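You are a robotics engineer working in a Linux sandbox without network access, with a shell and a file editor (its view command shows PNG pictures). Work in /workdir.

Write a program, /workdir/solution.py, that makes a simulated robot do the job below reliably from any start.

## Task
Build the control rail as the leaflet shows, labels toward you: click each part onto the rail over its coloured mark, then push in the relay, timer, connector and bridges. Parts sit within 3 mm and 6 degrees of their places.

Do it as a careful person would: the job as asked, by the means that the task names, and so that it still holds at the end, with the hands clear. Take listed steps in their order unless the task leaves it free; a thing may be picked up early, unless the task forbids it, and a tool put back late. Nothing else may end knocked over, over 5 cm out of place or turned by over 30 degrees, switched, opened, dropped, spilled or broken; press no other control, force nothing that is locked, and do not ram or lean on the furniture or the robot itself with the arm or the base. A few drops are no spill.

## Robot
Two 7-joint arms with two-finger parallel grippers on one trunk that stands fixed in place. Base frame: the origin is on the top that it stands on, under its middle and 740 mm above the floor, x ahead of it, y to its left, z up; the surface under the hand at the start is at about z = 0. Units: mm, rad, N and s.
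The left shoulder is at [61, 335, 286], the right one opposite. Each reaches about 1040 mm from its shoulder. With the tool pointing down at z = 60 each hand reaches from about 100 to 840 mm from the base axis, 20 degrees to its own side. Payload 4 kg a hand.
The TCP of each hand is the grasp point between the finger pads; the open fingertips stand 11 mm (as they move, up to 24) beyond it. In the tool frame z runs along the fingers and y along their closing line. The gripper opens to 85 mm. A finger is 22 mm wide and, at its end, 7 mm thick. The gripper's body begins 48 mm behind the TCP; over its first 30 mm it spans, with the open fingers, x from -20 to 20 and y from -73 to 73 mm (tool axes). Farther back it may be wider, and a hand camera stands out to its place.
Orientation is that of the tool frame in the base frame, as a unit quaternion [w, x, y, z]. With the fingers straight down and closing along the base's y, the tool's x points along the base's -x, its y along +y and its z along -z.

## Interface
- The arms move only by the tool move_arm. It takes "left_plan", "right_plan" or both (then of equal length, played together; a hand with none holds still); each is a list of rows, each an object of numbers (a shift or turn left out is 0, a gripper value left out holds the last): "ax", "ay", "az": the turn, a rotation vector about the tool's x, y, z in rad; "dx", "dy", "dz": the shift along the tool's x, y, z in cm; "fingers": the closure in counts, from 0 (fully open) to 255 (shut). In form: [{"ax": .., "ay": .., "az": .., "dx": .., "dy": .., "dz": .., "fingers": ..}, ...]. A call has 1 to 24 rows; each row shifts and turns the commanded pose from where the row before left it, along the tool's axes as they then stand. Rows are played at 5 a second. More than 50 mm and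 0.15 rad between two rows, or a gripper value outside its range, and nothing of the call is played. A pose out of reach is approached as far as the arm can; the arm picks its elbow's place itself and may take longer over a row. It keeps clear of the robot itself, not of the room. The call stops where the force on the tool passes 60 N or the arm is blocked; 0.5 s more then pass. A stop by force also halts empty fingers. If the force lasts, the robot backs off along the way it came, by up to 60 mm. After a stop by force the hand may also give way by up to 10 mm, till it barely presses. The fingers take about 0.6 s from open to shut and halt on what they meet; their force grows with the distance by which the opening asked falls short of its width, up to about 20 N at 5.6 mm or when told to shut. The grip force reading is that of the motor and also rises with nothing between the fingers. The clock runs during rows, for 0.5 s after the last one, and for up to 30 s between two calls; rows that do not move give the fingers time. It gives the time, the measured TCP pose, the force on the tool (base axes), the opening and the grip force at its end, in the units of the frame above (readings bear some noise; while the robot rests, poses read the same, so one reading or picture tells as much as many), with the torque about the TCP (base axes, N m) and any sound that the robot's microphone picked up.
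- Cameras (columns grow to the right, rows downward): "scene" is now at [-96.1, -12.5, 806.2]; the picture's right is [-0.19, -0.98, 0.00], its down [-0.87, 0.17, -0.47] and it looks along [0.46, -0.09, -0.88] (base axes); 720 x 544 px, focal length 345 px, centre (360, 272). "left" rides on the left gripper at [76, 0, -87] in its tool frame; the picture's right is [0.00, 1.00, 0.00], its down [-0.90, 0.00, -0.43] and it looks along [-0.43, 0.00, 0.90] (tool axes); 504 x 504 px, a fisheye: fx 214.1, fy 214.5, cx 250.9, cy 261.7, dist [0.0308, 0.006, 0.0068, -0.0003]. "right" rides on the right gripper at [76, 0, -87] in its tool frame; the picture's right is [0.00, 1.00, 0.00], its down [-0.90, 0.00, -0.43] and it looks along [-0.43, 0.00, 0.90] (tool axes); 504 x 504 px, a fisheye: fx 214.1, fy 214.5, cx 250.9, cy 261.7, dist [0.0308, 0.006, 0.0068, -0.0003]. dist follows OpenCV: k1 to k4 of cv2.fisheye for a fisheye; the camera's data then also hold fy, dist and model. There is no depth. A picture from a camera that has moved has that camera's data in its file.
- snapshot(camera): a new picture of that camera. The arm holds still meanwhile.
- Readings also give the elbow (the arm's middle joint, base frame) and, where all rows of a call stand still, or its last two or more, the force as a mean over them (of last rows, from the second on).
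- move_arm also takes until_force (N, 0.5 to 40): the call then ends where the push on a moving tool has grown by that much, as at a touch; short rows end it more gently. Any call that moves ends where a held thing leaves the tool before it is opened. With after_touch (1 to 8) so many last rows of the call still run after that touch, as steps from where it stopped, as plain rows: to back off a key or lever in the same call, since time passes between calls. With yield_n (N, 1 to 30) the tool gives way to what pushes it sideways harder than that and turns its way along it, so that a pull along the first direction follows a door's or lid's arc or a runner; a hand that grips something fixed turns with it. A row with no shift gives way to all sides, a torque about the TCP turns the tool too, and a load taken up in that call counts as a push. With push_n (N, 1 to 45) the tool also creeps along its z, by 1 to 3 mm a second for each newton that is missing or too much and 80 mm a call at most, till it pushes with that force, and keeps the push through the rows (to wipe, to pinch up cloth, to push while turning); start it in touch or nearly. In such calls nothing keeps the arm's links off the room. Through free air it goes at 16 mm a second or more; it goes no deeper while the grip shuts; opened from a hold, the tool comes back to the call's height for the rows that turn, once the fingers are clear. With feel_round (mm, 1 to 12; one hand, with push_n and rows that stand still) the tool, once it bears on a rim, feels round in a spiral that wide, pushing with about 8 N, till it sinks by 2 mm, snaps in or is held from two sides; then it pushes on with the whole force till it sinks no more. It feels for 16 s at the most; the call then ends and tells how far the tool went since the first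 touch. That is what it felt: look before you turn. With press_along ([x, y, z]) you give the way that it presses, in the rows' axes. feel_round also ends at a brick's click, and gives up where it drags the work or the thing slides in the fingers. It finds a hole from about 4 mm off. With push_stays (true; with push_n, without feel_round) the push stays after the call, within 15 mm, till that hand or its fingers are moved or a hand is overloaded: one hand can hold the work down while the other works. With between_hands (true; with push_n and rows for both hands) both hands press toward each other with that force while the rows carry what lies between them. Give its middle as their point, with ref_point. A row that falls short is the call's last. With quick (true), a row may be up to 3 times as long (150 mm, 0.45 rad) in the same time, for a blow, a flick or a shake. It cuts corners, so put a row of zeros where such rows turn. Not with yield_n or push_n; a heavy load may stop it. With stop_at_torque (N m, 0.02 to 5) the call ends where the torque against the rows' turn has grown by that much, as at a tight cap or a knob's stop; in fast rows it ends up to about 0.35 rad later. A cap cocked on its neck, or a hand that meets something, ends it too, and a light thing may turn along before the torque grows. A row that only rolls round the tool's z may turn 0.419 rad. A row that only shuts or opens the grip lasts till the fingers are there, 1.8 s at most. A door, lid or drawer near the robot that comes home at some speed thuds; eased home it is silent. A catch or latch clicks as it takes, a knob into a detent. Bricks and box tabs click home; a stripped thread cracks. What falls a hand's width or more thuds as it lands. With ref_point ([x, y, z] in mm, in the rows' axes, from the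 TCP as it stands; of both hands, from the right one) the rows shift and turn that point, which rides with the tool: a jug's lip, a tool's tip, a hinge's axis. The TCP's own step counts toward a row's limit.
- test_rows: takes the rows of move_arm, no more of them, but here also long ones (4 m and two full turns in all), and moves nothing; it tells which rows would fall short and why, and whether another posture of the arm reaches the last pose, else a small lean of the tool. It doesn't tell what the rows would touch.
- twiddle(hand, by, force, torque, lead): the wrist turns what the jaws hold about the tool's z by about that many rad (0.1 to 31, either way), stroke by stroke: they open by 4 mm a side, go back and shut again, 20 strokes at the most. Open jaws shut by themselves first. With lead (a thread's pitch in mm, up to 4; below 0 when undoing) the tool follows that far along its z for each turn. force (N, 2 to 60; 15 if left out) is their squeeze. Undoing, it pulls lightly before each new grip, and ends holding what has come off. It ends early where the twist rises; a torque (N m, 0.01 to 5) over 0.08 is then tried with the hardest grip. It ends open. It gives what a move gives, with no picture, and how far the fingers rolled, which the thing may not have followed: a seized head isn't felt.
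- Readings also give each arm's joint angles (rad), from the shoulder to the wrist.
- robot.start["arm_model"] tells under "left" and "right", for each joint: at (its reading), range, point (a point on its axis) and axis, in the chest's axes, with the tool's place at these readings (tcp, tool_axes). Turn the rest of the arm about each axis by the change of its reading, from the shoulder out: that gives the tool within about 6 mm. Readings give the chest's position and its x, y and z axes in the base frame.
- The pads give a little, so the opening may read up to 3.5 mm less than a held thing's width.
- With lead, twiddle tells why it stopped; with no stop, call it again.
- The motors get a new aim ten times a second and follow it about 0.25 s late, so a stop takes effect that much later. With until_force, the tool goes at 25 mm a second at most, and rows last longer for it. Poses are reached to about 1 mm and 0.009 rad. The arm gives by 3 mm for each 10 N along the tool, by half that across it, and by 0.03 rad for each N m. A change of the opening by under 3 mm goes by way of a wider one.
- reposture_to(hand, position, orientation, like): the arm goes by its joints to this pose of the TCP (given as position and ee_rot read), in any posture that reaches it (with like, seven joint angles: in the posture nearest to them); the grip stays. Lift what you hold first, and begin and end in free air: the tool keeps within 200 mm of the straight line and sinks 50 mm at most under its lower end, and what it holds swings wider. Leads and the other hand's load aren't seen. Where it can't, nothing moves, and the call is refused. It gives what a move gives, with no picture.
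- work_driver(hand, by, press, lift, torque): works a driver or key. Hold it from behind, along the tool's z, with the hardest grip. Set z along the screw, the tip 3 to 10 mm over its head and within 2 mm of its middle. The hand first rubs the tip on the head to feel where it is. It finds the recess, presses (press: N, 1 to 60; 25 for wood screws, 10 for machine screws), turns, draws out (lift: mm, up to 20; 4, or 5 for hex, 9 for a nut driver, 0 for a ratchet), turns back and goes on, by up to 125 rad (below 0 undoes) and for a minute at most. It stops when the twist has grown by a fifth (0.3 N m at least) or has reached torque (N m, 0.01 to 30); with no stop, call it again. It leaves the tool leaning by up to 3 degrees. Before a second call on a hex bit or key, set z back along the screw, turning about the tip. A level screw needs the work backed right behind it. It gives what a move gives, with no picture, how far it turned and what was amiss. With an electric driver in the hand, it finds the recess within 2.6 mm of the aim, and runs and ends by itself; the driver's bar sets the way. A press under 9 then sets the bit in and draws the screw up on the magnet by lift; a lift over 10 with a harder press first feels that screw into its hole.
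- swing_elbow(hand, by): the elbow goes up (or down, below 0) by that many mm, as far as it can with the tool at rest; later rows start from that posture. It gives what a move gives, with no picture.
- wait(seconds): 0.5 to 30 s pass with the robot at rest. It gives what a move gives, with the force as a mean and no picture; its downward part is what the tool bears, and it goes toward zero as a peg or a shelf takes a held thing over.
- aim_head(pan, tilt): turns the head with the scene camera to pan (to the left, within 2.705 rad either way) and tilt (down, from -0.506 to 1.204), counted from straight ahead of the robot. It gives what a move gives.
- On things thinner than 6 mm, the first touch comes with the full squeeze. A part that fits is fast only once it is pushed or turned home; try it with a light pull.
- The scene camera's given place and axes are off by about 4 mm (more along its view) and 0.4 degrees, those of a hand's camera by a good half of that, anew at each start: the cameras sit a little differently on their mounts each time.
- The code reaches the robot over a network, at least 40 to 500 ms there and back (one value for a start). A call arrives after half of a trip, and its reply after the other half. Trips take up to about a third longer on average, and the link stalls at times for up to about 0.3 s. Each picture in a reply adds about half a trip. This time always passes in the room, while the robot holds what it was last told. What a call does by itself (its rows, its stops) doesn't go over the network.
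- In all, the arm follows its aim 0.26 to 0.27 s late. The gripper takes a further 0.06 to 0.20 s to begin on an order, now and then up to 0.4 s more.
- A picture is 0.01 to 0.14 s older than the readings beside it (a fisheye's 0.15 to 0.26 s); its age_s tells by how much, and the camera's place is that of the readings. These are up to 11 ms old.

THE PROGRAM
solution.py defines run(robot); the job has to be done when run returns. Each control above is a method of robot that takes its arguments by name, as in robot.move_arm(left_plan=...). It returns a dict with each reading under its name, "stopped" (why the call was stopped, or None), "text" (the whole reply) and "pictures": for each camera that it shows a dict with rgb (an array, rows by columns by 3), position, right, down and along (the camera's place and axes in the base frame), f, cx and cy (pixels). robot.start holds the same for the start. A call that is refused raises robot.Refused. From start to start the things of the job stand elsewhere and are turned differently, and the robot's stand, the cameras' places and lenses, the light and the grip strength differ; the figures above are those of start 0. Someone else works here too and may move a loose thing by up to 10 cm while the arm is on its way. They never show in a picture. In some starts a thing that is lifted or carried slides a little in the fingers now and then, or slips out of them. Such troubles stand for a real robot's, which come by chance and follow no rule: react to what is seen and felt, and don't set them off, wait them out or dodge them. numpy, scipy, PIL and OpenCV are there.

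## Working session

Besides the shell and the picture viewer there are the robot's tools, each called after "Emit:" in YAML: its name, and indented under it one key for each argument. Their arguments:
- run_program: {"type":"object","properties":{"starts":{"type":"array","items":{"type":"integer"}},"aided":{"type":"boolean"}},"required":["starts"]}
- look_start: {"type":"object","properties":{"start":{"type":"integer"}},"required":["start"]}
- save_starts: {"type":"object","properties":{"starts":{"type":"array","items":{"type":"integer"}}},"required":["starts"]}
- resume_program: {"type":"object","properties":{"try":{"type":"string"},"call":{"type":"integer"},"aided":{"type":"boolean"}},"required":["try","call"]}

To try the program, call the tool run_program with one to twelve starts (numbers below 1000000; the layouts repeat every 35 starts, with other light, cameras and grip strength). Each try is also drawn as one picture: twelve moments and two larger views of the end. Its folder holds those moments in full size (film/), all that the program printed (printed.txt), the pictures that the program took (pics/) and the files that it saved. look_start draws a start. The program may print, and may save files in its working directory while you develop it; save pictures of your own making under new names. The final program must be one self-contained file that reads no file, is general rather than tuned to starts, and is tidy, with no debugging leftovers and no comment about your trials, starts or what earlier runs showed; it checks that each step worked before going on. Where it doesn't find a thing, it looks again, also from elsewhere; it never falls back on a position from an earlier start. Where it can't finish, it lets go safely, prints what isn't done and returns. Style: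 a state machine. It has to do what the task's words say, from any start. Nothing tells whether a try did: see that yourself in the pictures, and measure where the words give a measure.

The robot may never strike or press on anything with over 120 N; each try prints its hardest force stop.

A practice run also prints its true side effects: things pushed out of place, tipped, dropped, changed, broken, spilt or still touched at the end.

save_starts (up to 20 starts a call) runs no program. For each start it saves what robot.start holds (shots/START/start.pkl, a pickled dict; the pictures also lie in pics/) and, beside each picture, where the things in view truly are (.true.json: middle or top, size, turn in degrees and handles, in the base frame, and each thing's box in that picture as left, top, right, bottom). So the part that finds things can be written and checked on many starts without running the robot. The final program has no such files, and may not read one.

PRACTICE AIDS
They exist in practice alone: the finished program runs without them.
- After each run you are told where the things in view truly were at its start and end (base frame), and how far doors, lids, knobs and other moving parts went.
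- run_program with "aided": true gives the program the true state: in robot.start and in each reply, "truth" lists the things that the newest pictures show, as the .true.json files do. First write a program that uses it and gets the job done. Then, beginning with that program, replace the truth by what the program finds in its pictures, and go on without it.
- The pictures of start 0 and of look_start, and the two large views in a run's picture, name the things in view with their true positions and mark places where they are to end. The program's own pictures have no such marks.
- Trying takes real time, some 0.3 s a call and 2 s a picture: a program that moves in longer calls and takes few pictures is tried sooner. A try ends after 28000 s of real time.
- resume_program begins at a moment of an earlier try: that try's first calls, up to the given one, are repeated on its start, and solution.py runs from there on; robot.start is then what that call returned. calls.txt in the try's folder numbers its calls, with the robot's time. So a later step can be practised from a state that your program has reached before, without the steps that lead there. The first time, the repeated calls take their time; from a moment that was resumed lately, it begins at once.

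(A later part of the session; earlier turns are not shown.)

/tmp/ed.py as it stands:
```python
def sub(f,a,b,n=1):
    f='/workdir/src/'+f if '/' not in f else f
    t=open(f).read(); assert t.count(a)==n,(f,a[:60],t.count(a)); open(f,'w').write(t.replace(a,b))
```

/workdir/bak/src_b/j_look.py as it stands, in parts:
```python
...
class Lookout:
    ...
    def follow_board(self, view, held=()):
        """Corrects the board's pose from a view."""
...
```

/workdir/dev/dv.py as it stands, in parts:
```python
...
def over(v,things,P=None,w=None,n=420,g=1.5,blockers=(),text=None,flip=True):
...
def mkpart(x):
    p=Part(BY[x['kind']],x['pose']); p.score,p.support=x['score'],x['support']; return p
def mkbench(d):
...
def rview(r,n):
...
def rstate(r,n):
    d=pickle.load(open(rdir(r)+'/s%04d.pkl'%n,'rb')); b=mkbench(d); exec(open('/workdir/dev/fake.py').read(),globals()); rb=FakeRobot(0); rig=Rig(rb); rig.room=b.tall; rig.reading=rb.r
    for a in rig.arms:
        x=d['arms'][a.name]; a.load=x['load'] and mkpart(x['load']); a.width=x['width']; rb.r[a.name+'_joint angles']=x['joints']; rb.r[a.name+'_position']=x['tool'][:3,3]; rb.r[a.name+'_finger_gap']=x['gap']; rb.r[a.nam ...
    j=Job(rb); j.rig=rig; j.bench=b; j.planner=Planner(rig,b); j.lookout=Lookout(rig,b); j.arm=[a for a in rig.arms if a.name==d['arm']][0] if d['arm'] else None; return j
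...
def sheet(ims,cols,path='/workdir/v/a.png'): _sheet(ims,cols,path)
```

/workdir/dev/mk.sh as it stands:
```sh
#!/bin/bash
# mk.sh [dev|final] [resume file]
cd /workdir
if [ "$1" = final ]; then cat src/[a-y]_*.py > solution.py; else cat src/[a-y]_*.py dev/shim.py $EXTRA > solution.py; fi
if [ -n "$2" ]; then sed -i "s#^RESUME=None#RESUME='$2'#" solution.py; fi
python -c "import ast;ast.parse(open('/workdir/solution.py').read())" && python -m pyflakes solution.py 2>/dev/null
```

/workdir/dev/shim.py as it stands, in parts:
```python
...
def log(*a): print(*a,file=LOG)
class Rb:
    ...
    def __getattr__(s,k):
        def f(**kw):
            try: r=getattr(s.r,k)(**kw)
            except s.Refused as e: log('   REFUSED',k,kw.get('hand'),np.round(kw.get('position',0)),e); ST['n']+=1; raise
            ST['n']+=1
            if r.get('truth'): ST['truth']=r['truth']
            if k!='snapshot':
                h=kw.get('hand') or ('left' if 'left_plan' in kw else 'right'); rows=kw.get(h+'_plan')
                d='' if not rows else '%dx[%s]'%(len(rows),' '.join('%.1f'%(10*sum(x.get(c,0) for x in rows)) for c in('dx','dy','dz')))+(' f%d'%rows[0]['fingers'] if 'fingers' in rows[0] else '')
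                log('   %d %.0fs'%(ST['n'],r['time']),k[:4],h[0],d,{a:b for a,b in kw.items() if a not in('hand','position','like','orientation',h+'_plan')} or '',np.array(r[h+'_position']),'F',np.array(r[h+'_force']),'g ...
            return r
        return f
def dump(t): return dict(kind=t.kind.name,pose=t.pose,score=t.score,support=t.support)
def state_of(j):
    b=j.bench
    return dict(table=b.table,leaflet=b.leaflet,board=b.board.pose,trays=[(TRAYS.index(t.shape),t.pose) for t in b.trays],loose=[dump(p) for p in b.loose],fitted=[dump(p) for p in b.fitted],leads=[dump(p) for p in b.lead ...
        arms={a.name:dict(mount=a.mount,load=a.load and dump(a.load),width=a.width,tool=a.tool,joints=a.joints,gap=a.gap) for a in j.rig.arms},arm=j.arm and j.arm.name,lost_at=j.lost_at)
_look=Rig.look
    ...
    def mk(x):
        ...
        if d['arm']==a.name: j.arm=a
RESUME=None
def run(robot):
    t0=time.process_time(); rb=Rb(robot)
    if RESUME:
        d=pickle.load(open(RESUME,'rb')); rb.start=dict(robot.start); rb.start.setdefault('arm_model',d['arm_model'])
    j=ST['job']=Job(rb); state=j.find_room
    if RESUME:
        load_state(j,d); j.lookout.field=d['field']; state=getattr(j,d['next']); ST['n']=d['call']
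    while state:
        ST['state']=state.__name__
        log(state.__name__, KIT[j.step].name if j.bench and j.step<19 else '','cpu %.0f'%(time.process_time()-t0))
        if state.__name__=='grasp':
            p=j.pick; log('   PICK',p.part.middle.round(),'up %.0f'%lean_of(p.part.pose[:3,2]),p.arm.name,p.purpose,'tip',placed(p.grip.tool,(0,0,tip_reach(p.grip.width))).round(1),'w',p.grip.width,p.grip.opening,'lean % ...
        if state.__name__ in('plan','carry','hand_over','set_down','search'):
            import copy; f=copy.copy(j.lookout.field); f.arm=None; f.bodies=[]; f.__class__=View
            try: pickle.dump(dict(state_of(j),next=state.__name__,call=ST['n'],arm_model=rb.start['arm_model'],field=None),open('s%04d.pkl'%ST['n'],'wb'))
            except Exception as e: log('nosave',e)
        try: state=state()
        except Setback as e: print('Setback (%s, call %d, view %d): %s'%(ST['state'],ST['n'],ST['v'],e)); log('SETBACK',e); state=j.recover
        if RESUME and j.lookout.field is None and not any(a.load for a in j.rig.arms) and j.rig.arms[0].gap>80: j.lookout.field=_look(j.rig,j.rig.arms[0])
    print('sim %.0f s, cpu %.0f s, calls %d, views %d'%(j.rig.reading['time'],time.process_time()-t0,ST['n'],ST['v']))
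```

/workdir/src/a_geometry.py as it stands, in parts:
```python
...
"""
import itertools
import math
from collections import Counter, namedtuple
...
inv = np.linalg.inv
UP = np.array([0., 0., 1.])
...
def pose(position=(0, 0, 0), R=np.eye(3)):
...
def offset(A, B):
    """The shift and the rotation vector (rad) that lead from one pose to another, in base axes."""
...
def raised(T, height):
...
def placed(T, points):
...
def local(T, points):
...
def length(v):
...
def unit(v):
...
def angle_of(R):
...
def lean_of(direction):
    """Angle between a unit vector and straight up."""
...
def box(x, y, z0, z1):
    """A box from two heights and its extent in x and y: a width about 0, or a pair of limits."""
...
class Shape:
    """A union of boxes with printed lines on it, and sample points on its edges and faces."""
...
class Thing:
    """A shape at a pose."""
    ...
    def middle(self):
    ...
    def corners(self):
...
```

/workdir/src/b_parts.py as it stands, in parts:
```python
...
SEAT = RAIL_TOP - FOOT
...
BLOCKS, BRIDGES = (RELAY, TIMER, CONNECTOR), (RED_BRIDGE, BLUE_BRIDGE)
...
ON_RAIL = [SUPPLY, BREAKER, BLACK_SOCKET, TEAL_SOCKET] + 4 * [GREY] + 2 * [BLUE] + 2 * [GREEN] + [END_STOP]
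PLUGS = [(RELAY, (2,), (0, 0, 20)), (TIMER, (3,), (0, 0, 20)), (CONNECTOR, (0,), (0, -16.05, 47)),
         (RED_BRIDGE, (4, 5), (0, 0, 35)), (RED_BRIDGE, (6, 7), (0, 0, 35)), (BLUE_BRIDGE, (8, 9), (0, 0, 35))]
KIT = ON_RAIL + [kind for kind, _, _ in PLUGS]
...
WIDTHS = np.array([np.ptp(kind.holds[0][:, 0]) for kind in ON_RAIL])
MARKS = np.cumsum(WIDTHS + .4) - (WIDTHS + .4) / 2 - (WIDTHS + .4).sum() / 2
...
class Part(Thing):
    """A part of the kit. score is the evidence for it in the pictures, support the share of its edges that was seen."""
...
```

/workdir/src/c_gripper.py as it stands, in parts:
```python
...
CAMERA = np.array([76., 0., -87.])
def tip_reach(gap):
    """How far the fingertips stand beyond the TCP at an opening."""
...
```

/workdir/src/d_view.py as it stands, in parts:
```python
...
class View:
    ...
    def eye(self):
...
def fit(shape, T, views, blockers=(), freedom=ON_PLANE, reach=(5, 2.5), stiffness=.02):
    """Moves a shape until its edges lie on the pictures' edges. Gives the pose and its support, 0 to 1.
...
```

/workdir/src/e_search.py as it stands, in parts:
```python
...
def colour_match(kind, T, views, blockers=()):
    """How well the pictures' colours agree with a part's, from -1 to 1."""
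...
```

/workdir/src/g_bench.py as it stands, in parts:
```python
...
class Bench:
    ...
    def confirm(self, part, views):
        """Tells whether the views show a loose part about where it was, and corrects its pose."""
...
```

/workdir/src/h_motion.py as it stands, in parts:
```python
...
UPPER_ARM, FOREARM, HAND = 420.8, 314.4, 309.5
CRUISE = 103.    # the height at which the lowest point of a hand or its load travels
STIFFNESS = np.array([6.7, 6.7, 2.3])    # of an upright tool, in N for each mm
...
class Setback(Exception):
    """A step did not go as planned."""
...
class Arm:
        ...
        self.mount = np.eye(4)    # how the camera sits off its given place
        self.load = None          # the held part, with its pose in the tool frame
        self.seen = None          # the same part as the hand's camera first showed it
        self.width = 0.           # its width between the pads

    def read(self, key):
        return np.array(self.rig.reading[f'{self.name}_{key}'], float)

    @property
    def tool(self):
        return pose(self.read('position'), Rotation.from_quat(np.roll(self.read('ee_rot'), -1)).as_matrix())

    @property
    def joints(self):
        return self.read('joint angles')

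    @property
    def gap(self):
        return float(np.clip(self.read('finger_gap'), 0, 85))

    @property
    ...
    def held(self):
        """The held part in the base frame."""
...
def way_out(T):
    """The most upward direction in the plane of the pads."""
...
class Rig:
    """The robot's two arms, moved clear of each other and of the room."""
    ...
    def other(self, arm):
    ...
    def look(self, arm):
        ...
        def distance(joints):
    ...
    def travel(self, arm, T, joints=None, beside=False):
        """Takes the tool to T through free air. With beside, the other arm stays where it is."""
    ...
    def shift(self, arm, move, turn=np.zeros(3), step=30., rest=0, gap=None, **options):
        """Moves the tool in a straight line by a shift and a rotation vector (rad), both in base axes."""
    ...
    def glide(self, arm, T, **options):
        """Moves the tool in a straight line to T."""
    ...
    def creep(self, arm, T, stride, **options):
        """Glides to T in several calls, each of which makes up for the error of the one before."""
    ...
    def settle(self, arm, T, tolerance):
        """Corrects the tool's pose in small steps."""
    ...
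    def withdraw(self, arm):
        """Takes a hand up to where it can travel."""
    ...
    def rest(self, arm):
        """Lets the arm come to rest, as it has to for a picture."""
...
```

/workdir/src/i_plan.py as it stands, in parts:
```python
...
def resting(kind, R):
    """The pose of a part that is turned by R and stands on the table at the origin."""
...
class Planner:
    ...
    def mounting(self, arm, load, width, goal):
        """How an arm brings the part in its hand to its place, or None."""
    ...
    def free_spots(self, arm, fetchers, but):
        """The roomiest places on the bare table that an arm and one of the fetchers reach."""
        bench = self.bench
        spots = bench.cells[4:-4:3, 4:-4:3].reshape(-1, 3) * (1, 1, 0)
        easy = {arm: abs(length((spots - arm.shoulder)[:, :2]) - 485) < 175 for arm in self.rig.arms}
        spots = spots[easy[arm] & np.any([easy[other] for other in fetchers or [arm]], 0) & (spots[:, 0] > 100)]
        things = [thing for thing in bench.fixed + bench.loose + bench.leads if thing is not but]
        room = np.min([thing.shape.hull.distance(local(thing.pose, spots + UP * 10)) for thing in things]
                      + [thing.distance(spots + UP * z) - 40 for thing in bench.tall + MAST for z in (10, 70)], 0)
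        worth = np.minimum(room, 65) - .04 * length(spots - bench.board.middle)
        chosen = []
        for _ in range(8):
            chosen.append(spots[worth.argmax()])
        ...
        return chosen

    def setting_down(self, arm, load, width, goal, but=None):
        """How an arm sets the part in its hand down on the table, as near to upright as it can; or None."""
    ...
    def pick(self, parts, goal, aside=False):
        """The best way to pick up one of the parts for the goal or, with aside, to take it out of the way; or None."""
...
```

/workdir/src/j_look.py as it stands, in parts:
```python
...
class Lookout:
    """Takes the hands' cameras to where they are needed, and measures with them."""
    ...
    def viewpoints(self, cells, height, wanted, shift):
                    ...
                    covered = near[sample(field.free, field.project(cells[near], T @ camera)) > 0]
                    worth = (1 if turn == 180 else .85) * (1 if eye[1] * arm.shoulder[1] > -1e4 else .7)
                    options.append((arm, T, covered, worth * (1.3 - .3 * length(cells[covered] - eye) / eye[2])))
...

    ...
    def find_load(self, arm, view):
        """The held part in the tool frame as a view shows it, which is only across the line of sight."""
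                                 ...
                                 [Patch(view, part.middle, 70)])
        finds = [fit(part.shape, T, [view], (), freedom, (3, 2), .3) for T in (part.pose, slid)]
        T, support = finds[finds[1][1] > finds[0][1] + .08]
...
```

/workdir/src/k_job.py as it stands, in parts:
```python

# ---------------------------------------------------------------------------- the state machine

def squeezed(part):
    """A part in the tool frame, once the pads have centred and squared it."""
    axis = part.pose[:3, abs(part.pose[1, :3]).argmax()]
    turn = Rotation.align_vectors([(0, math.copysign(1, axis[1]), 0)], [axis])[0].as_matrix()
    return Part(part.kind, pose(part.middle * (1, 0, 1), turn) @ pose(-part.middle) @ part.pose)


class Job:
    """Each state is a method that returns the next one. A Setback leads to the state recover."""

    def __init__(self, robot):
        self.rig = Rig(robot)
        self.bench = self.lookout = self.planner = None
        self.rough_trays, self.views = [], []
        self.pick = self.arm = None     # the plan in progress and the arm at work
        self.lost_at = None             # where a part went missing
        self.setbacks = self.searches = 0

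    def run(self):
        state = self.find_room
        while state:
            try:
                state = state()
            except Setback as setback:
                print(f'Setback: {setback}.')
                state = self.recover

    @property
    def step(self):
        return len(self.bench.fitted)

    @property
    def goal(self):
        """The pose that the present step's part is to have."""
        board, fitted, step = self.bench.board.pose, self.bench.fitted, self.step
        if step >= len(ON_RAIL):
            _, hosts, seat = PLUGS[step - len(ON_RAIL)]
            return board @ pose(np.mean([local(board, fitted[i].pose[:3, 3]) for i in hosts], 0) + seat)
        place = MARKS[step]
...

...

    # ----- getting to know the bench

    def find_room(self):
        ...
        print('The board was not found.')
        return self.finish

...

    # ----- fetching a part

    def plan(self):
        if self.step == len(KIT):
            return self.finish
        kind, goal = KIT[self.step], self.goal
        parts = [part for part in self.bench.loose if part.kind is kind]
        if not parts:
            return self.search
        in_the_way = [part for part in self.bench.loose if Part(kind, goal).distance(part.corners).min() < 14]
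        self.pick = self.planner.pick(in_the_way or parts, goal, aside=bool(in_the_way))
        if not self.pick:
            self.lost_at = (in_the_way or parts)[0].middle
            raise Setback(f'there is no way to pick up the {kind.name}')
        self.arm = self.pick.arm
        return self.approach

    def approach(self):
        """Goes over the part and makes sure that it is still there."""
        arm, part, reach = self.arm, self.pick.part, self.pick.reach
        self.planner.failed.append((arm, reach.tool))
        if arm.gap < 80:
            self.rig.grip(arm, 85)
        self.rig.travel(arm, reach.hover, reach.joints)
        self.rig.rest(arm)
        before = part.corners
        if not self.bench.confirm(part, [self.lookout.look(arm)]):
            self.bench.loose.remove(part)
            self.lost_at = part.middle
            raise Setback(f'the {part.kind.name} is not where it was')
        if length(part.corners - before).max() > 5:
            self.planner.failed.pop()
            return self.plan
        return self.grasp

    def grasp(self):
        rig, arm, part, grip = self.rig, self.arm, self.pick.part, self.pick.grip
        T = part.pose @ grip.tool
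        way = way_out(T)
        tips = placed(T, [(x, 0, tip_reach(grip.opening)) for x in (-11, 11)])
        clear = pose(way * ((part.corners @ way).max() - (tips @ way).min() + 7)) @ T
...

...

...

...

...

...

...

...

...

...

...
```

```bash
cd /workdir; cat > /tmp/e2.py <<'E'
exec(open('/tmp/ed.py').read())
sub('h_motion.py',"CRUISE = 103.","CRUISE = 99.")
sub('h_motion.py','''    @property
    def holds(self):
        return self.load is not None and -4 < self.gap - self.width < 3

''','')
sub('j_look.py',"worth = (1 if turn == 180 else .85) * (1 if eye[1] * arm.shoulder[1] > -1e4 else .7)","worth = (1 if turn == 180 else .85) * (.7 if eye[1] * np.sign(arm.shoulder[1]) < -30 else 1)")
sub('i_plan.py',"""        chosen = []
        for _ in range(8):""","""        for _, T in self.failed:
            worth -= 40 * (length((spots - T[:3, 3])[:, :2]) < 50)
        chosen = []
        for _ in range(8):""")
sub('a_geometry.py',"import itertools\n","import contextlib\nimport itertools\n")
t=open('src/k_job.py').read()
keep=t[t.index('    # ----- getting to know the bench'):t.index('    # ----- fetching a part')].replace('return self.finish','return self.let_go')
head='''

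# ---------------------------------------------------------------------------- the state machine

HAND_ROOM = Shape([box(44, 96, -SEAT, 60)], step=0)    # what has to be free round a part's place
RAIL_TRIES = [(0, 0), (1.2, 0), (0, 1.5), (0, -1.5)]    # aims along and across the rail, for a part that sticks
PLUG_TRIES = [(0, 0), (1.5, 0), (-1.5, 0), (0, 1.4), (0, -1.4), (3, 0), (-3, 0)]


def squared(R, k):
    """The turn R, with that one of its axes which is nearest to the frame's axis k laid along it."""
    axis = R[:, abs(R[k]).argmax()]
    return Rotation.align_vectors([np.eye(3)[k] * np.sign(axis[k])], [axis])[0].as_matrix() @ R


def squeezed(part):
    """A part in the tool frame, once the pads have centred and squared it."""
    return Part(part.kind, pose(part.middle * (1, 0, 1), squared(part.pose[:3, :3], 1)) @ pose(-part.shape.middle))


def settled(part):
    """A part as it comes to rest on the table."""
    return Part(part.kind, pose(part.middle * (1, 1, 0)) @ resting(part.kind, squared(part.pose[:3, :3], 2)))


def slip(a, b):
    """How far two poses of a held part differ across the hand camera's line of sight."""
    return abs((a.corners - b.corners) @ unit(np.cross((0, 1, 0), a.middle - CAMERA))).max()


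class Job:
    """Each state is a method that returns the next one. A Setback leads to the state recover."""

    def __init__(self, robot):
        self.rig = Rig(robot)
        self.bench = self.lookout = self.planner = None
        self.rough_trays, self.views = [], []
        self.pick = self.arm = None     # the plan in progress and the arm at work
        self.lost_at = None             # where the bench is not as it was known
        self.plans = self.setbacks = self.searches = 0    # within the present step

    def run(self):
        state = self.find_room
        while state:
            try:
                state = state()
            except Setback as setback:
                print(f'Setback: {setback}.')
                state = self.recover

    @property
    def step(self):
        return min(set(range(len(KIT) + 1)) - {part.step for part in self.bench.fitted})

    @property
    def goal(self):
        """The pose that the present step's part is to have."""
        board, fitted, step = self.bench.board.pose, self.bench.fitted, self.step
        if step >= len(ON_RAIL):
            _, hosts, seat = PLUGS[step - len(ON_RAIL)]
            return board @ pose(np.mean([local(board, fitted[i].pose[:3, 3]) for i in hosts], 0) + seat)
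        place = MARKS[step]
        if step:
            flush = local(board, fitted[-1].pose[:3, 3])[0] + (WIDTHS[step - 1] + WIDTHS[step]) / 2
            bridged = any(hosts == (step - 1, step) for _, hosts, _ in PLUGS)
            place = max(flush, place - 1.2) if bridged else max(flush + .1, place)
        return board @ pose((place, 0, SEAT))

    def check_load(self, arm):
        if abs(arm.gap - arm.width) > 3:
            raise Setback(f'the {arm.load.kind.name} has slipped from the grip')

    def check_grip(self, arm, view):
        """Makes sure that a held part sits in the hand as it should, and has not slid since it was first seen there."""
        self.check_load(arm)
        seen, first = self.lookout.find_load(arm, view), arm.seen
        leeway = (2.2 if first else 3.5) * (1 + self.setbacks / 5)
        if slip(seen, first or arm.load) > leeway or first and seen.support * leeway < first.support:
            raise Setback(f'the {seen.kind.name} has slid in the hand')
        arm.seen = first or seen

    def check_board(self, view, held=()):
        if not self.bench.follow_board([view], held):
            self.lost_at = self.bench.board.middle
            raise Setback('the board is not where it was')

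'''
tail='''    # ----- fetching a part

    def plan(self):
        """Chooses the next pick: of a part that lies on the step's place, of the step's part, or of one that hems it in."""
        self.plans += 1
        if self.step == len(KIT) or self.plans > 30:
            return self.let_go
        kind, goal, loose = KIT[self.step], self.goal, self.bench.loose
        parts = [part for part in loose if part.kind is kind]
        if not parts:
            return self.search
        in_the_way = [part for part in loose if Thing(HAND_ROOM, goal).distance(part.corners).min() < 0]
        crowd = [other for other in loose if any(0 < length(other.middle - part.middle) < 90 for part in parts)]
        picks = (self.planner.pick(some, goal, some is not parts) for some in (in_the_way, parts, crowd))
        self.pick = next(filter(None, picks), None)
        if not self.pick:
            self.lost_at = parts[self.setbacks % len(parts)].middle
            raise Setback(f'there is no way to pick up the {kind.name}')
        self.arm = self.pick.arm
        return self.approach

    def approach(self):
        """Goes over the part and makes sure that it is still there."""
        arm, part, reach = self.arm, self.pick.part, self.pick.reach
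        self.planner.failed.append((arm, reach.tool))
        if arm.gap < 80:
            self.rig.grip(arm, 85)
        self.rig.travel(arm, reach.hover, reach.joints)
        self.rig.rest(arm)
        before = part.corners
        if not self.bench.confirm(part, [self.lookout.look(arm)]):
            self.bench.loose.remove(part)
            self.lost_at = part.middle
            raise Setback(f'the {part.kind.name} is not where it was')
        if length(part.corners - before).max() > 5:
            self.planner.failed.pop()
            return self.plan
        return self.grasp

    def grasp(self):
        rig, arm, part, grip = self.rig, self.arm, self.pick.part, self.pick.grip
        T = part.pose @ grip.tool
        way = way_out(T)
        tips = placed(T, [(x, 0, tip_reach(grip.opening)) for x in (-11, 11)])
        clear = pose(way * ((part.corners @ way).max() - (tips @ way).min() + 7)) @ T
        self.lost_at = part.middle
        rig.glide(arm, clear, gap=grip.opening, until_force=8)
        rig.settle(arm, clear, 1.5)
        rig.creep(arm, pose(way * 3) @ T, 16, step=3, until_force=6)
        rig.glide(arm, T)
        rig.settle(arm, T, .9)
        rig.grip(arm, 0)
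        if not grip.width - 4 < arm.gap < grip.span + 3:
            raise Setback(f'the fingers closed to {arm.gap:.0f} mm on the {part.kind.name}')
        self.bench.loose.remove(part)
        arm.load, arm.width, arm.seen = squeezed(Part(part.kind, inv(arm.tool) @ part.pose)), arm.gap, None
        self.lost_at = None
        if self.pick.purpose != 'set_down':
            self.check_grip(arm, self.lookout.look(arm))
        rig.withdraw(arm)
        self.check_load(arm)
        self.planner.failed.pop()
        return getattr(self, self.pick.purpose)

    def set_down(self):
        """Stands the held part on a free spot, from where it can be picked up better."""
        rig, arm = self.rig, self.arm
        reach = self.planner.setting_down(arm, arm.load, arm.width, self.goal)
        if not reach:
            raise Setback(f'there is no way to set the {arm.load.kind.name} down')
        self.planner.failed.append((arm, reach.tool))
        rig.travel(arm, reach.hover, reach.joints)
        self.check_load(arm)
        if not rig.shift(arm, *offset(arm.tool, raised(reach.tool, 13)), until_force=5)['stopped']:
            rig.shift(arm, -24 * UP, step=1.2, until_force=2.5)
        self.check_load(arm)
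        if (arm.tool - reach.tool)[2, 3] > 20:
            self.lost_at = reach.tool[:3, 3]
            raise Setback(f'something is in the way of the {arm.load.kind.name}')
        self.planner.failed.pop()
        self.bench.loose.append(settled(arm.held))
        rig.grip(arm, arm.width + 12)
        arm.load = None
        rig.withdraw(arm)
        return self.plan if self.lost_at is None else self.search

    def hand_over(self):
        """Passes a bridge to the other hand, which takes it by its flat faces."""
        rig, giver, taker = self.rig, self.arm, self.rig.other(self.arm)
        meeting = self.planner.meeting(giver, giver.load, giver.width)
        if not meeting:
            raise Setback('there is no place to hand the bridge over')
        offer, take = meeting
        self.planner.failed.append((giver, offer.tool))
        rig.travel(giver, offer.tool, offer.joints)
        rig.grip(taker, 26)
        rig.travel(taker, take.hover, take.joints, beside=True)
        self.check_grip(giver, self.lookout.look(giver))
        T = giver.tool @ inv(offer.tool) @ take.tool
        rig.glide(taker, T @ pose((0, 0, -18)), until_force=6)
        rig.creep(taker, T @ pose((0, 0, -2)), 9, step=3, until_force=4)
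        rig.glide(taker, T)
        rig.settle(taker, T, .8)
        rig.grip(taker, 0)
        if not 6 < taker.gap < 11:
            raise Setback('the other hand missed the bridge')
        load = squeezed(Part(giver.load.kind, inv(taker.tool) @ giver.held.pose))
        rig.grip(giver, giver.width + 16)
        giver.load, taker.load, taker.width, taker.seen, self.arm = None, load, taker.gap, None, taker
        rig.glide(giver, giver.tool @ pose((0, 0, -25)), step=8)
        rig.glide(giver, giver.tool @ pose((0, 0, -70)))
        self.check_grip(taker, self.lookout.look(taker))
        taker.load = Part(load.kind, pose((taker.seen.middle - load.middle) * (1, 0, 1)) @ load.pose)
        self.planner.failed.pop()
        return self.carry

    # ----- fitting a part

    def sight(self):
        """Looks at the held part and the board. Gives the tool pose that seats the part."""
        arm = self.arm
        view = self.lookout.look(arm)
        self.check_grip(arm, view)
        self.check_board(view, [arm.held])
        return min((self.goal @ twin @ inv(arm.load.pose) for twin in arm.load.kind.twins),
                   key=lambda T: angle_of(inv(arm.tool) @ T))

    def carry(self):
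        """Takes the held part over its place."""
        arm = self.arm
        reach = self.planner.mounting(arm, arm.load, arm.width, self.goal)
        if not reach:
            raise Setback(f'the {arm.load.kind.name} cannot be fitted with this grip')
        self.planner.failed.append((arm, reach.tool))
        self.rig.travel(arm, reach.hover, reach.joints)
        self.rig.rest(arm)
        self.check_load(arm)
        self.planner.failed.pop()
        T = self.sight()
        if length((T - reach.tool)[:3, 3]) > 4 or angle_of(inv(T) @ reach.tool) > 4:
            raise Setback('the board has moved')
        self.rig.creep(arm, self.lead_in(4, 18) @ T, 26, until_force=6)
        self.rig.rest(arm)
        return self.insert

    def lead_in(self, gap, height):
        """The shift from a part's place to above it; on the rail, with a gap to its neighbour."""
        return pose(self.bench.board.pose[:3, 0] * gap * (self.step < len(ON_RAIL)) + UP * height)

    def insert(self):
        """Presses the part home; where it sticks, tries again a little to the side."""
        arm, T = self.arm, self.sight()
        for x, y in RAIL_TRIES if self.step < len(ON_RAIL) else PLUG_TRIES:
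            aim = pose(self.bench.board.pose[:3, :2] @ (x, y)) @ T
            self.rig.glide(arm, self.lead_in(1.2, 14) @ aim)
            if self.press(aim):
                return self.release
            self.rig.shift(arm, UP * (14 - (arm.tool - T)[2, 3]), step=5, rest=1)
            self.check_grip(arm, self.lookout.look(arm))
        raise Setback(f'the {arm.load.kind.name} does not go in')

    def press(self, T):
        """Lowers the tool onto T in small steps and gives way to what pushes it aside. Tells whether the part is home."""
        rig, arm = self.rig, self.arm
        rig.shift(arm, np.zeros(3), rest=3)
        free, snaps, force = arm.read('force'), rig.snaps, np.zeros(3)
        for _ in range(30):
            move, turn = offset(arm.tool, T)
            error, drag, touching = length(move[:2]), length(force[:2]), force[2] > 2
            if drag > 3:
                aside = force * (1 - 1.5 / drag) / STIFFNESS
            else:
                aside = move * min(.7, .9 / error) if error > .6 and drag < 1.8 and not touching else np.zeros(3)
            rig.shift(arm, (*aside[:2], -2), turn * (0 if touching else .6), rest=2)
            self.check_load(arm)
            force, height = arm.read('force') - free, (arm.tool - T)[2, 3]
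            if rig.snaps > snaps or force[2] > (20 if height < 5 else 13) or height < -6:
                break
        rig.shift(arm, force / STIFFNESS * (.6, .6, .9))
        if rig.snaps > snaps or arm.load.kind in BRIDGES and height < 4:
            return True
        rig.shift(arm, 3 * UP, rest=3)
        if (arm.read('force') - free)[2] < -4 and (arm.tool - T)[2, 3] < 1.5:
            rig.shift(arm, -3 * UP)
            return True
        return False

    def release(self):
        arm, goal = self.arm, self.goal
        along = local(goal, arm.held.pose[:3, 3])[0] if self.step < len(ON_RAIL) else 0
        part = Part(arm.load.kind, goal @ pose((along, 0, 0)))
        self.rig.grip(arm, arm.width + 6)
        part.step, arm.load = self.step, None
        self.bench.fitted.append(part)
        self.rig.withdraw(arm)
        self.rig.grip(arm, 85)
        return self.verify

    def verify(self):
        """Measures where the part sits, and makes sure that the bridges, which do not click, are in their holes."""
        bench, part = self.bench, self.bench.fitted[-1]
        view = self.lookout.look(self.arm)
        self.check_board(view)
        along = np.array([[*bench.board.pose[:3, 0], 0, 0, 0]])
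        T, support = fit(part.shape, part.pose, [view], bench.fitted[:-1], along, (3, 2))
        if support > .35:
            part.pose = T
        for bridge in [other for other in bench.fitted if other.kind in BRIDGES]:
            if colour_match(bridge.kind, bridge.pose, [view]) < -.1 or bridge is part and support < .25:
                bench.fitted.remove(bridge)
                self.lost_at = bridge.middle
                raise Setback(f'the {bridge.kind.name} is not in its holes')
        self.plans = self.setbacks = self.searches = 0
        self.planner.failed = []
        return self.plan

    # ----- setbacks and the end

    def recover(self):
        """Frees the hands. A part that is still held is set down, to be gripped anew."""
        rig = self.rig
        self.setbacks += 1
        if self.bench is None or self.setbacks > 14:
            return self.let_go
        for arm in rig.arms:
            if arm.load:
                rig.grip(arm, 0)
                arm.width = arm.gap
                if arm.gap < 1.5:
                    self.lost_at, arm.load = arm.tool[:3, 3], None
            if not arm.load and arm.read('grip_force') > 5:
                rig.grip(arm, arm.gap + 12)
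        for arm in rig.arms:
            if not arm.load and length((arm.tool - rig.other(arm).tool)[:3, 3]) < 90:
                rig.shift(arm, -70 * arm.tool[:3, 2], step=12)
            rig.withdraw(arm)
        self.arm = next((arm for arm in rig.arms if arm.load), None)
        return self.set_down if self.arm else self.plan if self.lost_at is None else self.search

    def let_go(self):
        """Lowers what is still held onto whatever is below it, and lifts the hands clear."""
        for arm in self.rig.arms:
            with contextlib.suppress(Setback):
                if arm.load:
                    self.rig.shift(arm, -UP * (arm.held.corners[:, 2].min() + 10), step=3, until_force=3)
                if arm.load or arm.read('grip_force') > 5:
                    self.rig.grip(arm, arm.gap + 12)
                    arm.load = None
                self.rig.withdraw(arm)
                if arm.tool[2, 3] < 150:
                    self.rig.shift(arm, 50 * UP)
        return self.report

    def report(self):
        fitted = self.bench.fitted if self.bench else []
        faults = [f'the {kind.name} is not fitted' for step, kind in enumerate(KIT) if all(p.step != step for p in fitted)]
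        faults += [f'the {part.kind.name} is off its mark' for part, mark in zip(fitted, MARKS)
                   if abs(local(self.bench.board.pose, part.pose[:3, 3])[0] - mark) > 3]
        print('Not done: ' + '; '.join(faults) + '.' if faults else 'The control rail is built.')


def run(robot):
    Job(robot).run()
'''
open('src/k_job.py','w').write(head+keep+tail)
# shim
f='/workdir/dev/shim.py'
sub(f,"e); ST['n']+=1; raise","e,np.array(kw.get('like',0)),'from',ST['job'].rig.reading.get(kw.get('hand','left')+'_joint angles')); raise")
sub(f,"score=t.score,support=t.support)","score=t.score,support=t.support,step=t.step)")
sub(f,"p.score,p.support=x['score'],x['support']; return p","p.score,p.support,p.step=x['score'],x['support'],x['step']; return p")
sub(f,"load=a.load and dump(a.load),","load=a.load and dump(a.load),seen=a.seen and dump(a.seen),")
sub(f,"a.width=x['width']","a.width=x['width']; a.seen=x['seen'] and mk(x['seen'])")
sub(f,"state=j.recover\n","""state=j.recover
        except Exception:
            tb=traceback.format_exc(); print('BUG',ST['n'],tb[-600:]); log('BUG',tb); state=j.recover; ST['bugs']=ST.get('bugs',0)+1
            if ST['bugs']>4: break
""")
sub(f,"RESUME=None","""def true_near(kind,P):
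    c=[t for t in ST['truth'] or [] if t['name'].split()[-1]==kind.name.split()[-1] and 'centre' in t]
    return min(c,key=lambda t:length(np.array(t['centre'])-P),default=None)
_fl=Lookout.find_load
def fl(s,arm,view):
    r=_fl(s,arm,view); ac=unit(np.cross((0,1,0),arm.load.middle-CAMERA)); t=true_near(r.kind,arm.held.middle)
    log('   HELD',r.kind.name,ST['state'],'v',ST['v'],'across %.1f rot %.1f slip %.1f/%.1f sup %.2f'%((r.middle-arm.load.middle)@ac,np.degrees(offset(arm.load.pose,r.pose)[1][1]),slip(r,arm.load),slip(r,arm.seen) if arm.seen else -1,r.support),
        t and 'true %s tilt %s'%((local(arm.tool,t['centre'])-arm.load.middle).round(1),t.get('tilt')))
    return r
Lookout.find_load=fl
_press=Job.press
def press(s,T):
    n=s.rig.snaps; r=_press(s,T); log('   PRESS',s.arm.load.kind.name,s.arm.name,r,'snap',s.rig.snaps-n,(s.bench.board.pose[:3,:3].T@(s.arm.tool-T)[:3,3]).round(1)); return r
Job.press=press
_verify=Job.verify
def verify(s):
    p=s.bench.fitted[-1]; a=local(s.bench.board.pose,p.pose[:3,3]); r=_verify(s); b=local(s.bench.board.pose,p.pose[:3,3]); m=MARKS[p.step] if p.step<13 else a[0]; t=true_near(p.kind,p.middle)
    log('   FIT',p.kind.name,'tool %.1f seen %.1f'%(a[0]-m,b[0]-m),t and 'true %s'%(local(p.pose,t['centre'])-p.shape.middle).round(1)); return r
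verify.__name__='verify'; Job.verify=verify
RESUME=None""")
E
python /tmp/e2.py; sed -i "s/p.score,p.support=x\['score'\],x\['support'\]; return p/p.score,p.support,p.step=x['score'],x['support'],x.get('step'); return p/" dev/dv.py
cat > dev/exp_bridge.py <<'E'

_release=Job.release
def release(s):
    rig,arm=s.rig,s.arm
    if arm.load.kind not in BRIDGES: return _release(s)
    log('   EXP pull'); rig.shift(arm,np.zeros(3),rest=3); rig.shift(arm,2*UP,rest=3); rig.shift(arm,2*UP,rest=3); rig.shift(arm,-7*UP,step=2,rest=3); rig.shift(arm,3*UP)
    top=arm.held.corners[:,2].max(); r=_release(s)
    if s.bench.fitted[-1].step==17:
        log('   EXP push'); back=arm.tool; rig.grip(arm,0); p=s.bench.fitted[-1]
        T=pose((*p.middle[:2],top+tip_reach(0)+4),arm.tool[:3,:3]); rig.glide(arm,T,until_force=5); rig.settle(arm,T,.8)
        for i in range(12):
            rig.shift(arm,-2.5*UP,rest=2)
            if arm.read('force')[2]>36: break
        rig.shift(arm,25*UP,step=8); rig.glide(arm,back); rig.grip(arm,85)
    return r
release.__name__='release'; Job.release=release
E
EXTRA=dev/exp_bridge.py dev/mk.sh dev; python - <<'E'
exec(open('/workdir/dev/dv.py').read())
j=rstate('011',1254)
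for i,p in enumerate(j.bench.fitted): p.step=i
t=time.time(); j.plan(); p=j.pick; print(p.purpose,p.arm.name,p.grip[1:],p.cost,lean_of(-p.reach.tool[:3,2]),time.time()-t)
for n in (110,127,136,157,98):
    v=rview('011',n); p=min([q for q in v.bench.loose if q.kind in BLOCKS],key=lambda q:length(q.middle-v.tool[:3,3])); a=p.pose[2,2]; print(n,p.kind.name,round(a),v.bench.confirm(p,[v]),round(p.pose[2,2]),p.support)
# slips without slip
class A: pass
L=Lookout(None,None); out=[]
for n in range(20,200):
    v=rview('011',n)
    if not v.load: continue
    a=A(); a.tool=v.tool
    if v.state=='grasp': load=v.load; first=None
    if v.state not in('grasp','carry','insert') or v.load.kind in BRIDGES: continue
    a.held=Part(load.kind,v.tool@load.pose); r=L.find_load(a,v)
    if first is None: first=r; out.append('\n%-14s %.1f(%.2f)'%(r.kind.name,slip(r,load),r.support))
    else: out.append('%.1f(%.2f)'%(slip(r,first),r.support))
print(' '.join(out))
E
```

```text
set_down right (17, np.float64(27.052066104971317), np.float64(42.05206610497132), np.float64(5.443493676886117)) 5.7482577332238005 0.0 5.429431438446045
110 timer 1 True 1 0.6451473541325805
127 timer -1 True 1 0.6744508223199672
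136 timer -1 True -1 0.6971496423040915
157 connector 1 True 1 0.6118557806590059
98 relay 1 True 1 0.7015476083505235

power supply   0.8(0.59) 1.7(0.56) 2.3(0.52) 
breaker        0.5(0.58) 4.6(0.52) 4.5(0.51) 0.5(0.29) 
black socket   0.0(0.51) 0.5(0.56) 1.7(0.44) 
teal socket    0.2(0.56) 0.3(0.56) 1.3(0.53) 
grey terminal  0.6(0.49) 0.6(0.62) 1.0(0.61) 
grey terminal  0.3(0.46) 0.8(0.58) 1.3(0.54) 
grey terminal  0.4(0.54) 0.5(0.59) 1.1(0.39) 
grey terminal  0.5(0.52) 0.6(0.62) 0.5(0.63) 
blue terminal  1.1(0.65) 0.7(0.65) 1.3(0.65) 
blue terminal  0.3(0.65) 0.9(0.63) 1.0(0.60) 
green terminal 0.0(0.61) 0.6(0.60) 0.7(0.49) 
green terminal 0.5(0.57) 1.2(0.53) 0.9(0.58) 
end stop       1.1(0.58) 
end stop       0.4(0.64) 0.7(0.66) 1.4(0.47) 
relay          0.4(0.61) 
relay          0.8(0.55) 0.5(0.64) 1.1(0.49) 
relay          0.1(0.62) 0.8(0.64) 1.0(0.49) 
timer          0.1(0.47) 
timer          0.2(0.57) 0.1(0.51) 1.9(0.47) 
timer          0.4(0.60) 0.4(0.56) 
timer          0.5(0.62) 
timer          0.7(0.64) 
timer          0.5(0.61) 
timer          1.1(0.55) 
timer          0.3(0.56) 0.3(0.56) 1.3(0.54) 
timer          0.1(0.55) 0.1(0.54) 0.8(0.54) 
connector      0.1(0.54) 0.4(0.58) 0.6(0.50)
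```

```bash
cd /workdir; cat > /tmp/q5.py <<'E'
exec(open('/workdir/dev/dv.py').read())
class A: pass
L=Lookout(None,None); ims=[]
for ns in ((25,26,27),(30,31,33),(36,37,38),(46,47,48)):
    load=None
    for n in ns:
        v=rview('011',n)
        if not v.load: print(n,v.state); continue
        load=load or v.load; a=A(); a.tool=v.tool; a.held=Part(load.kind,v.tool@load.pose); r=L.find_load(a,v)
        ims.append(over(v,[Part(r.kind,v.tool@r.pose)],P=a.held.middle,w=150,n=260,g=1.1,text=str(n)))
sheet(ims,6)
E
python /tmp/q5.py
```

```text
(no output)
```

View /workdir/v/a.png

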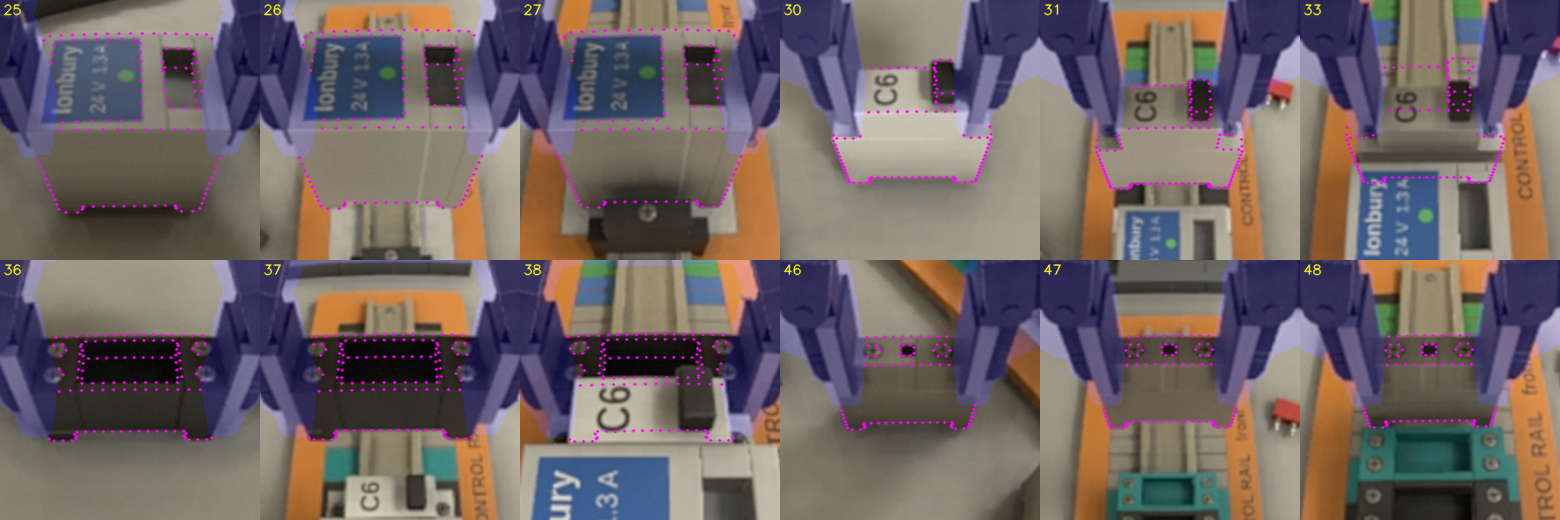

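```bash
cd /workdir; cat > /tmp/e3.py <<'E'
exec(open('/tmp/ed.py').read())
sub('j_look.py',"fit(part.shape, T, [view], (), freedom, (3, 2), .3)","fit(part.shape, T, [view], self.bench.fitted, freedom, (3, 2), .3)")
sub('k_job.py',"""    return abs((a.corners - b.corners) @ unit(np.cross((0, 1, 0), a.middle - CAMERA))).max()""",
"""    faces = a.shape.middle + np.r_[np.eye(3), -np.eye(3)] * a.shape.size / 2
    return abs((placed(a.pose, faces) - placed(b.pose, faces)) @ unit(np.cross((0, 1, 0), a.middle - CAMERA))).max()""")
sub('k_job.py',"leeway = (2.2 if first else 3.5)","leeway = (2.1 if first else 3.2)")
E
python /tmp/e3.py; EXTRA=dev/exp_bridge.py dev/mk.sh dev; python - <<'E'
exec(open('/workdir/dev/dv.py').read())
class A: pass
out=[]
for n in range(20,200):
    v=rview('011',n); L=Lookout(None,v.bench)
    if not v.load: continue
    a=A(); a.tool=v.tool
    if v.state=='grasp': load=v.load; first=None
    if v.state not in('grasp','carry','insert') or v.load.kind in BRIDGES: continue
    a.held=Part(load.kind,v.tool@load.pose); r=L.find_load(a,v)
    if first is None: first=r; out.append('| %s %.1f(%.2f)'%(r.kind.name[:5],slip(r,load),r.support))
    else: out.append('%.1f(%.2f)'%(slip(r,first),r.support))
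print(' '.join(out))
E
```

```text
| power 0.6(0.59) 1.5(0.56) 2.0(0.52) | break 0.5(0.58) 4.6(0.52) 4.5(0.51) 0.5(0.28) | black 0.0(0.51) 0.4(0.56) 0.7(0.48) | teal  0.1(0.56) 0.3(0.56) 0.8(0.53) | grey  0.6(0.49) 0.6(0.62) 0.4(0.57) | grey  0.3(0.46) 0.8(0.58) 1.7(0.60) | grey  0.4(0.54) 0.5(0.59) 1.1(0.38) | grey  0.5(0.52) 0.6(0.62) 0.5(0.63) | blue  1.1(0.65) 0.6(0.65) 1.2(0.65) | blue  0.3(0.65) 0.8(0.63) 1.0(0.60) | green 0.0(0.61) 0.6(0.60) 0.8(0.54) | green 0.5(0.57) 1.2(0.53) 0.9(0.58) | end s 0.8(0.58) | end s 0.4(0.64) 0.6(0.66) 1.8(0.58) | relay 0.3(0.61) | relay 0.7(0.55) 0.5(0.64) 0.9(0.58) | relay 0.1(0.62) 0.8(0.64) 1.0(0.58) | timer 0.1(0.47) | timer 0.2(0.57) 0.1(0.51) 0.9(0.44) | timer 0.4(0.60) 0.4(0.56) | timer 0.4(0.62) | timer 0.6(0.64) | timer 0.4(0.61) | timer 1.0(0.55) | timer 0.2(0.56) 0.3(0.56) 0.4(0.48) | timer 0.1(0.55) 0.1(0.54) 0.8(0.47) | conne 0.1(0.54) 0.3(0.58) 0.5(0.50)
```

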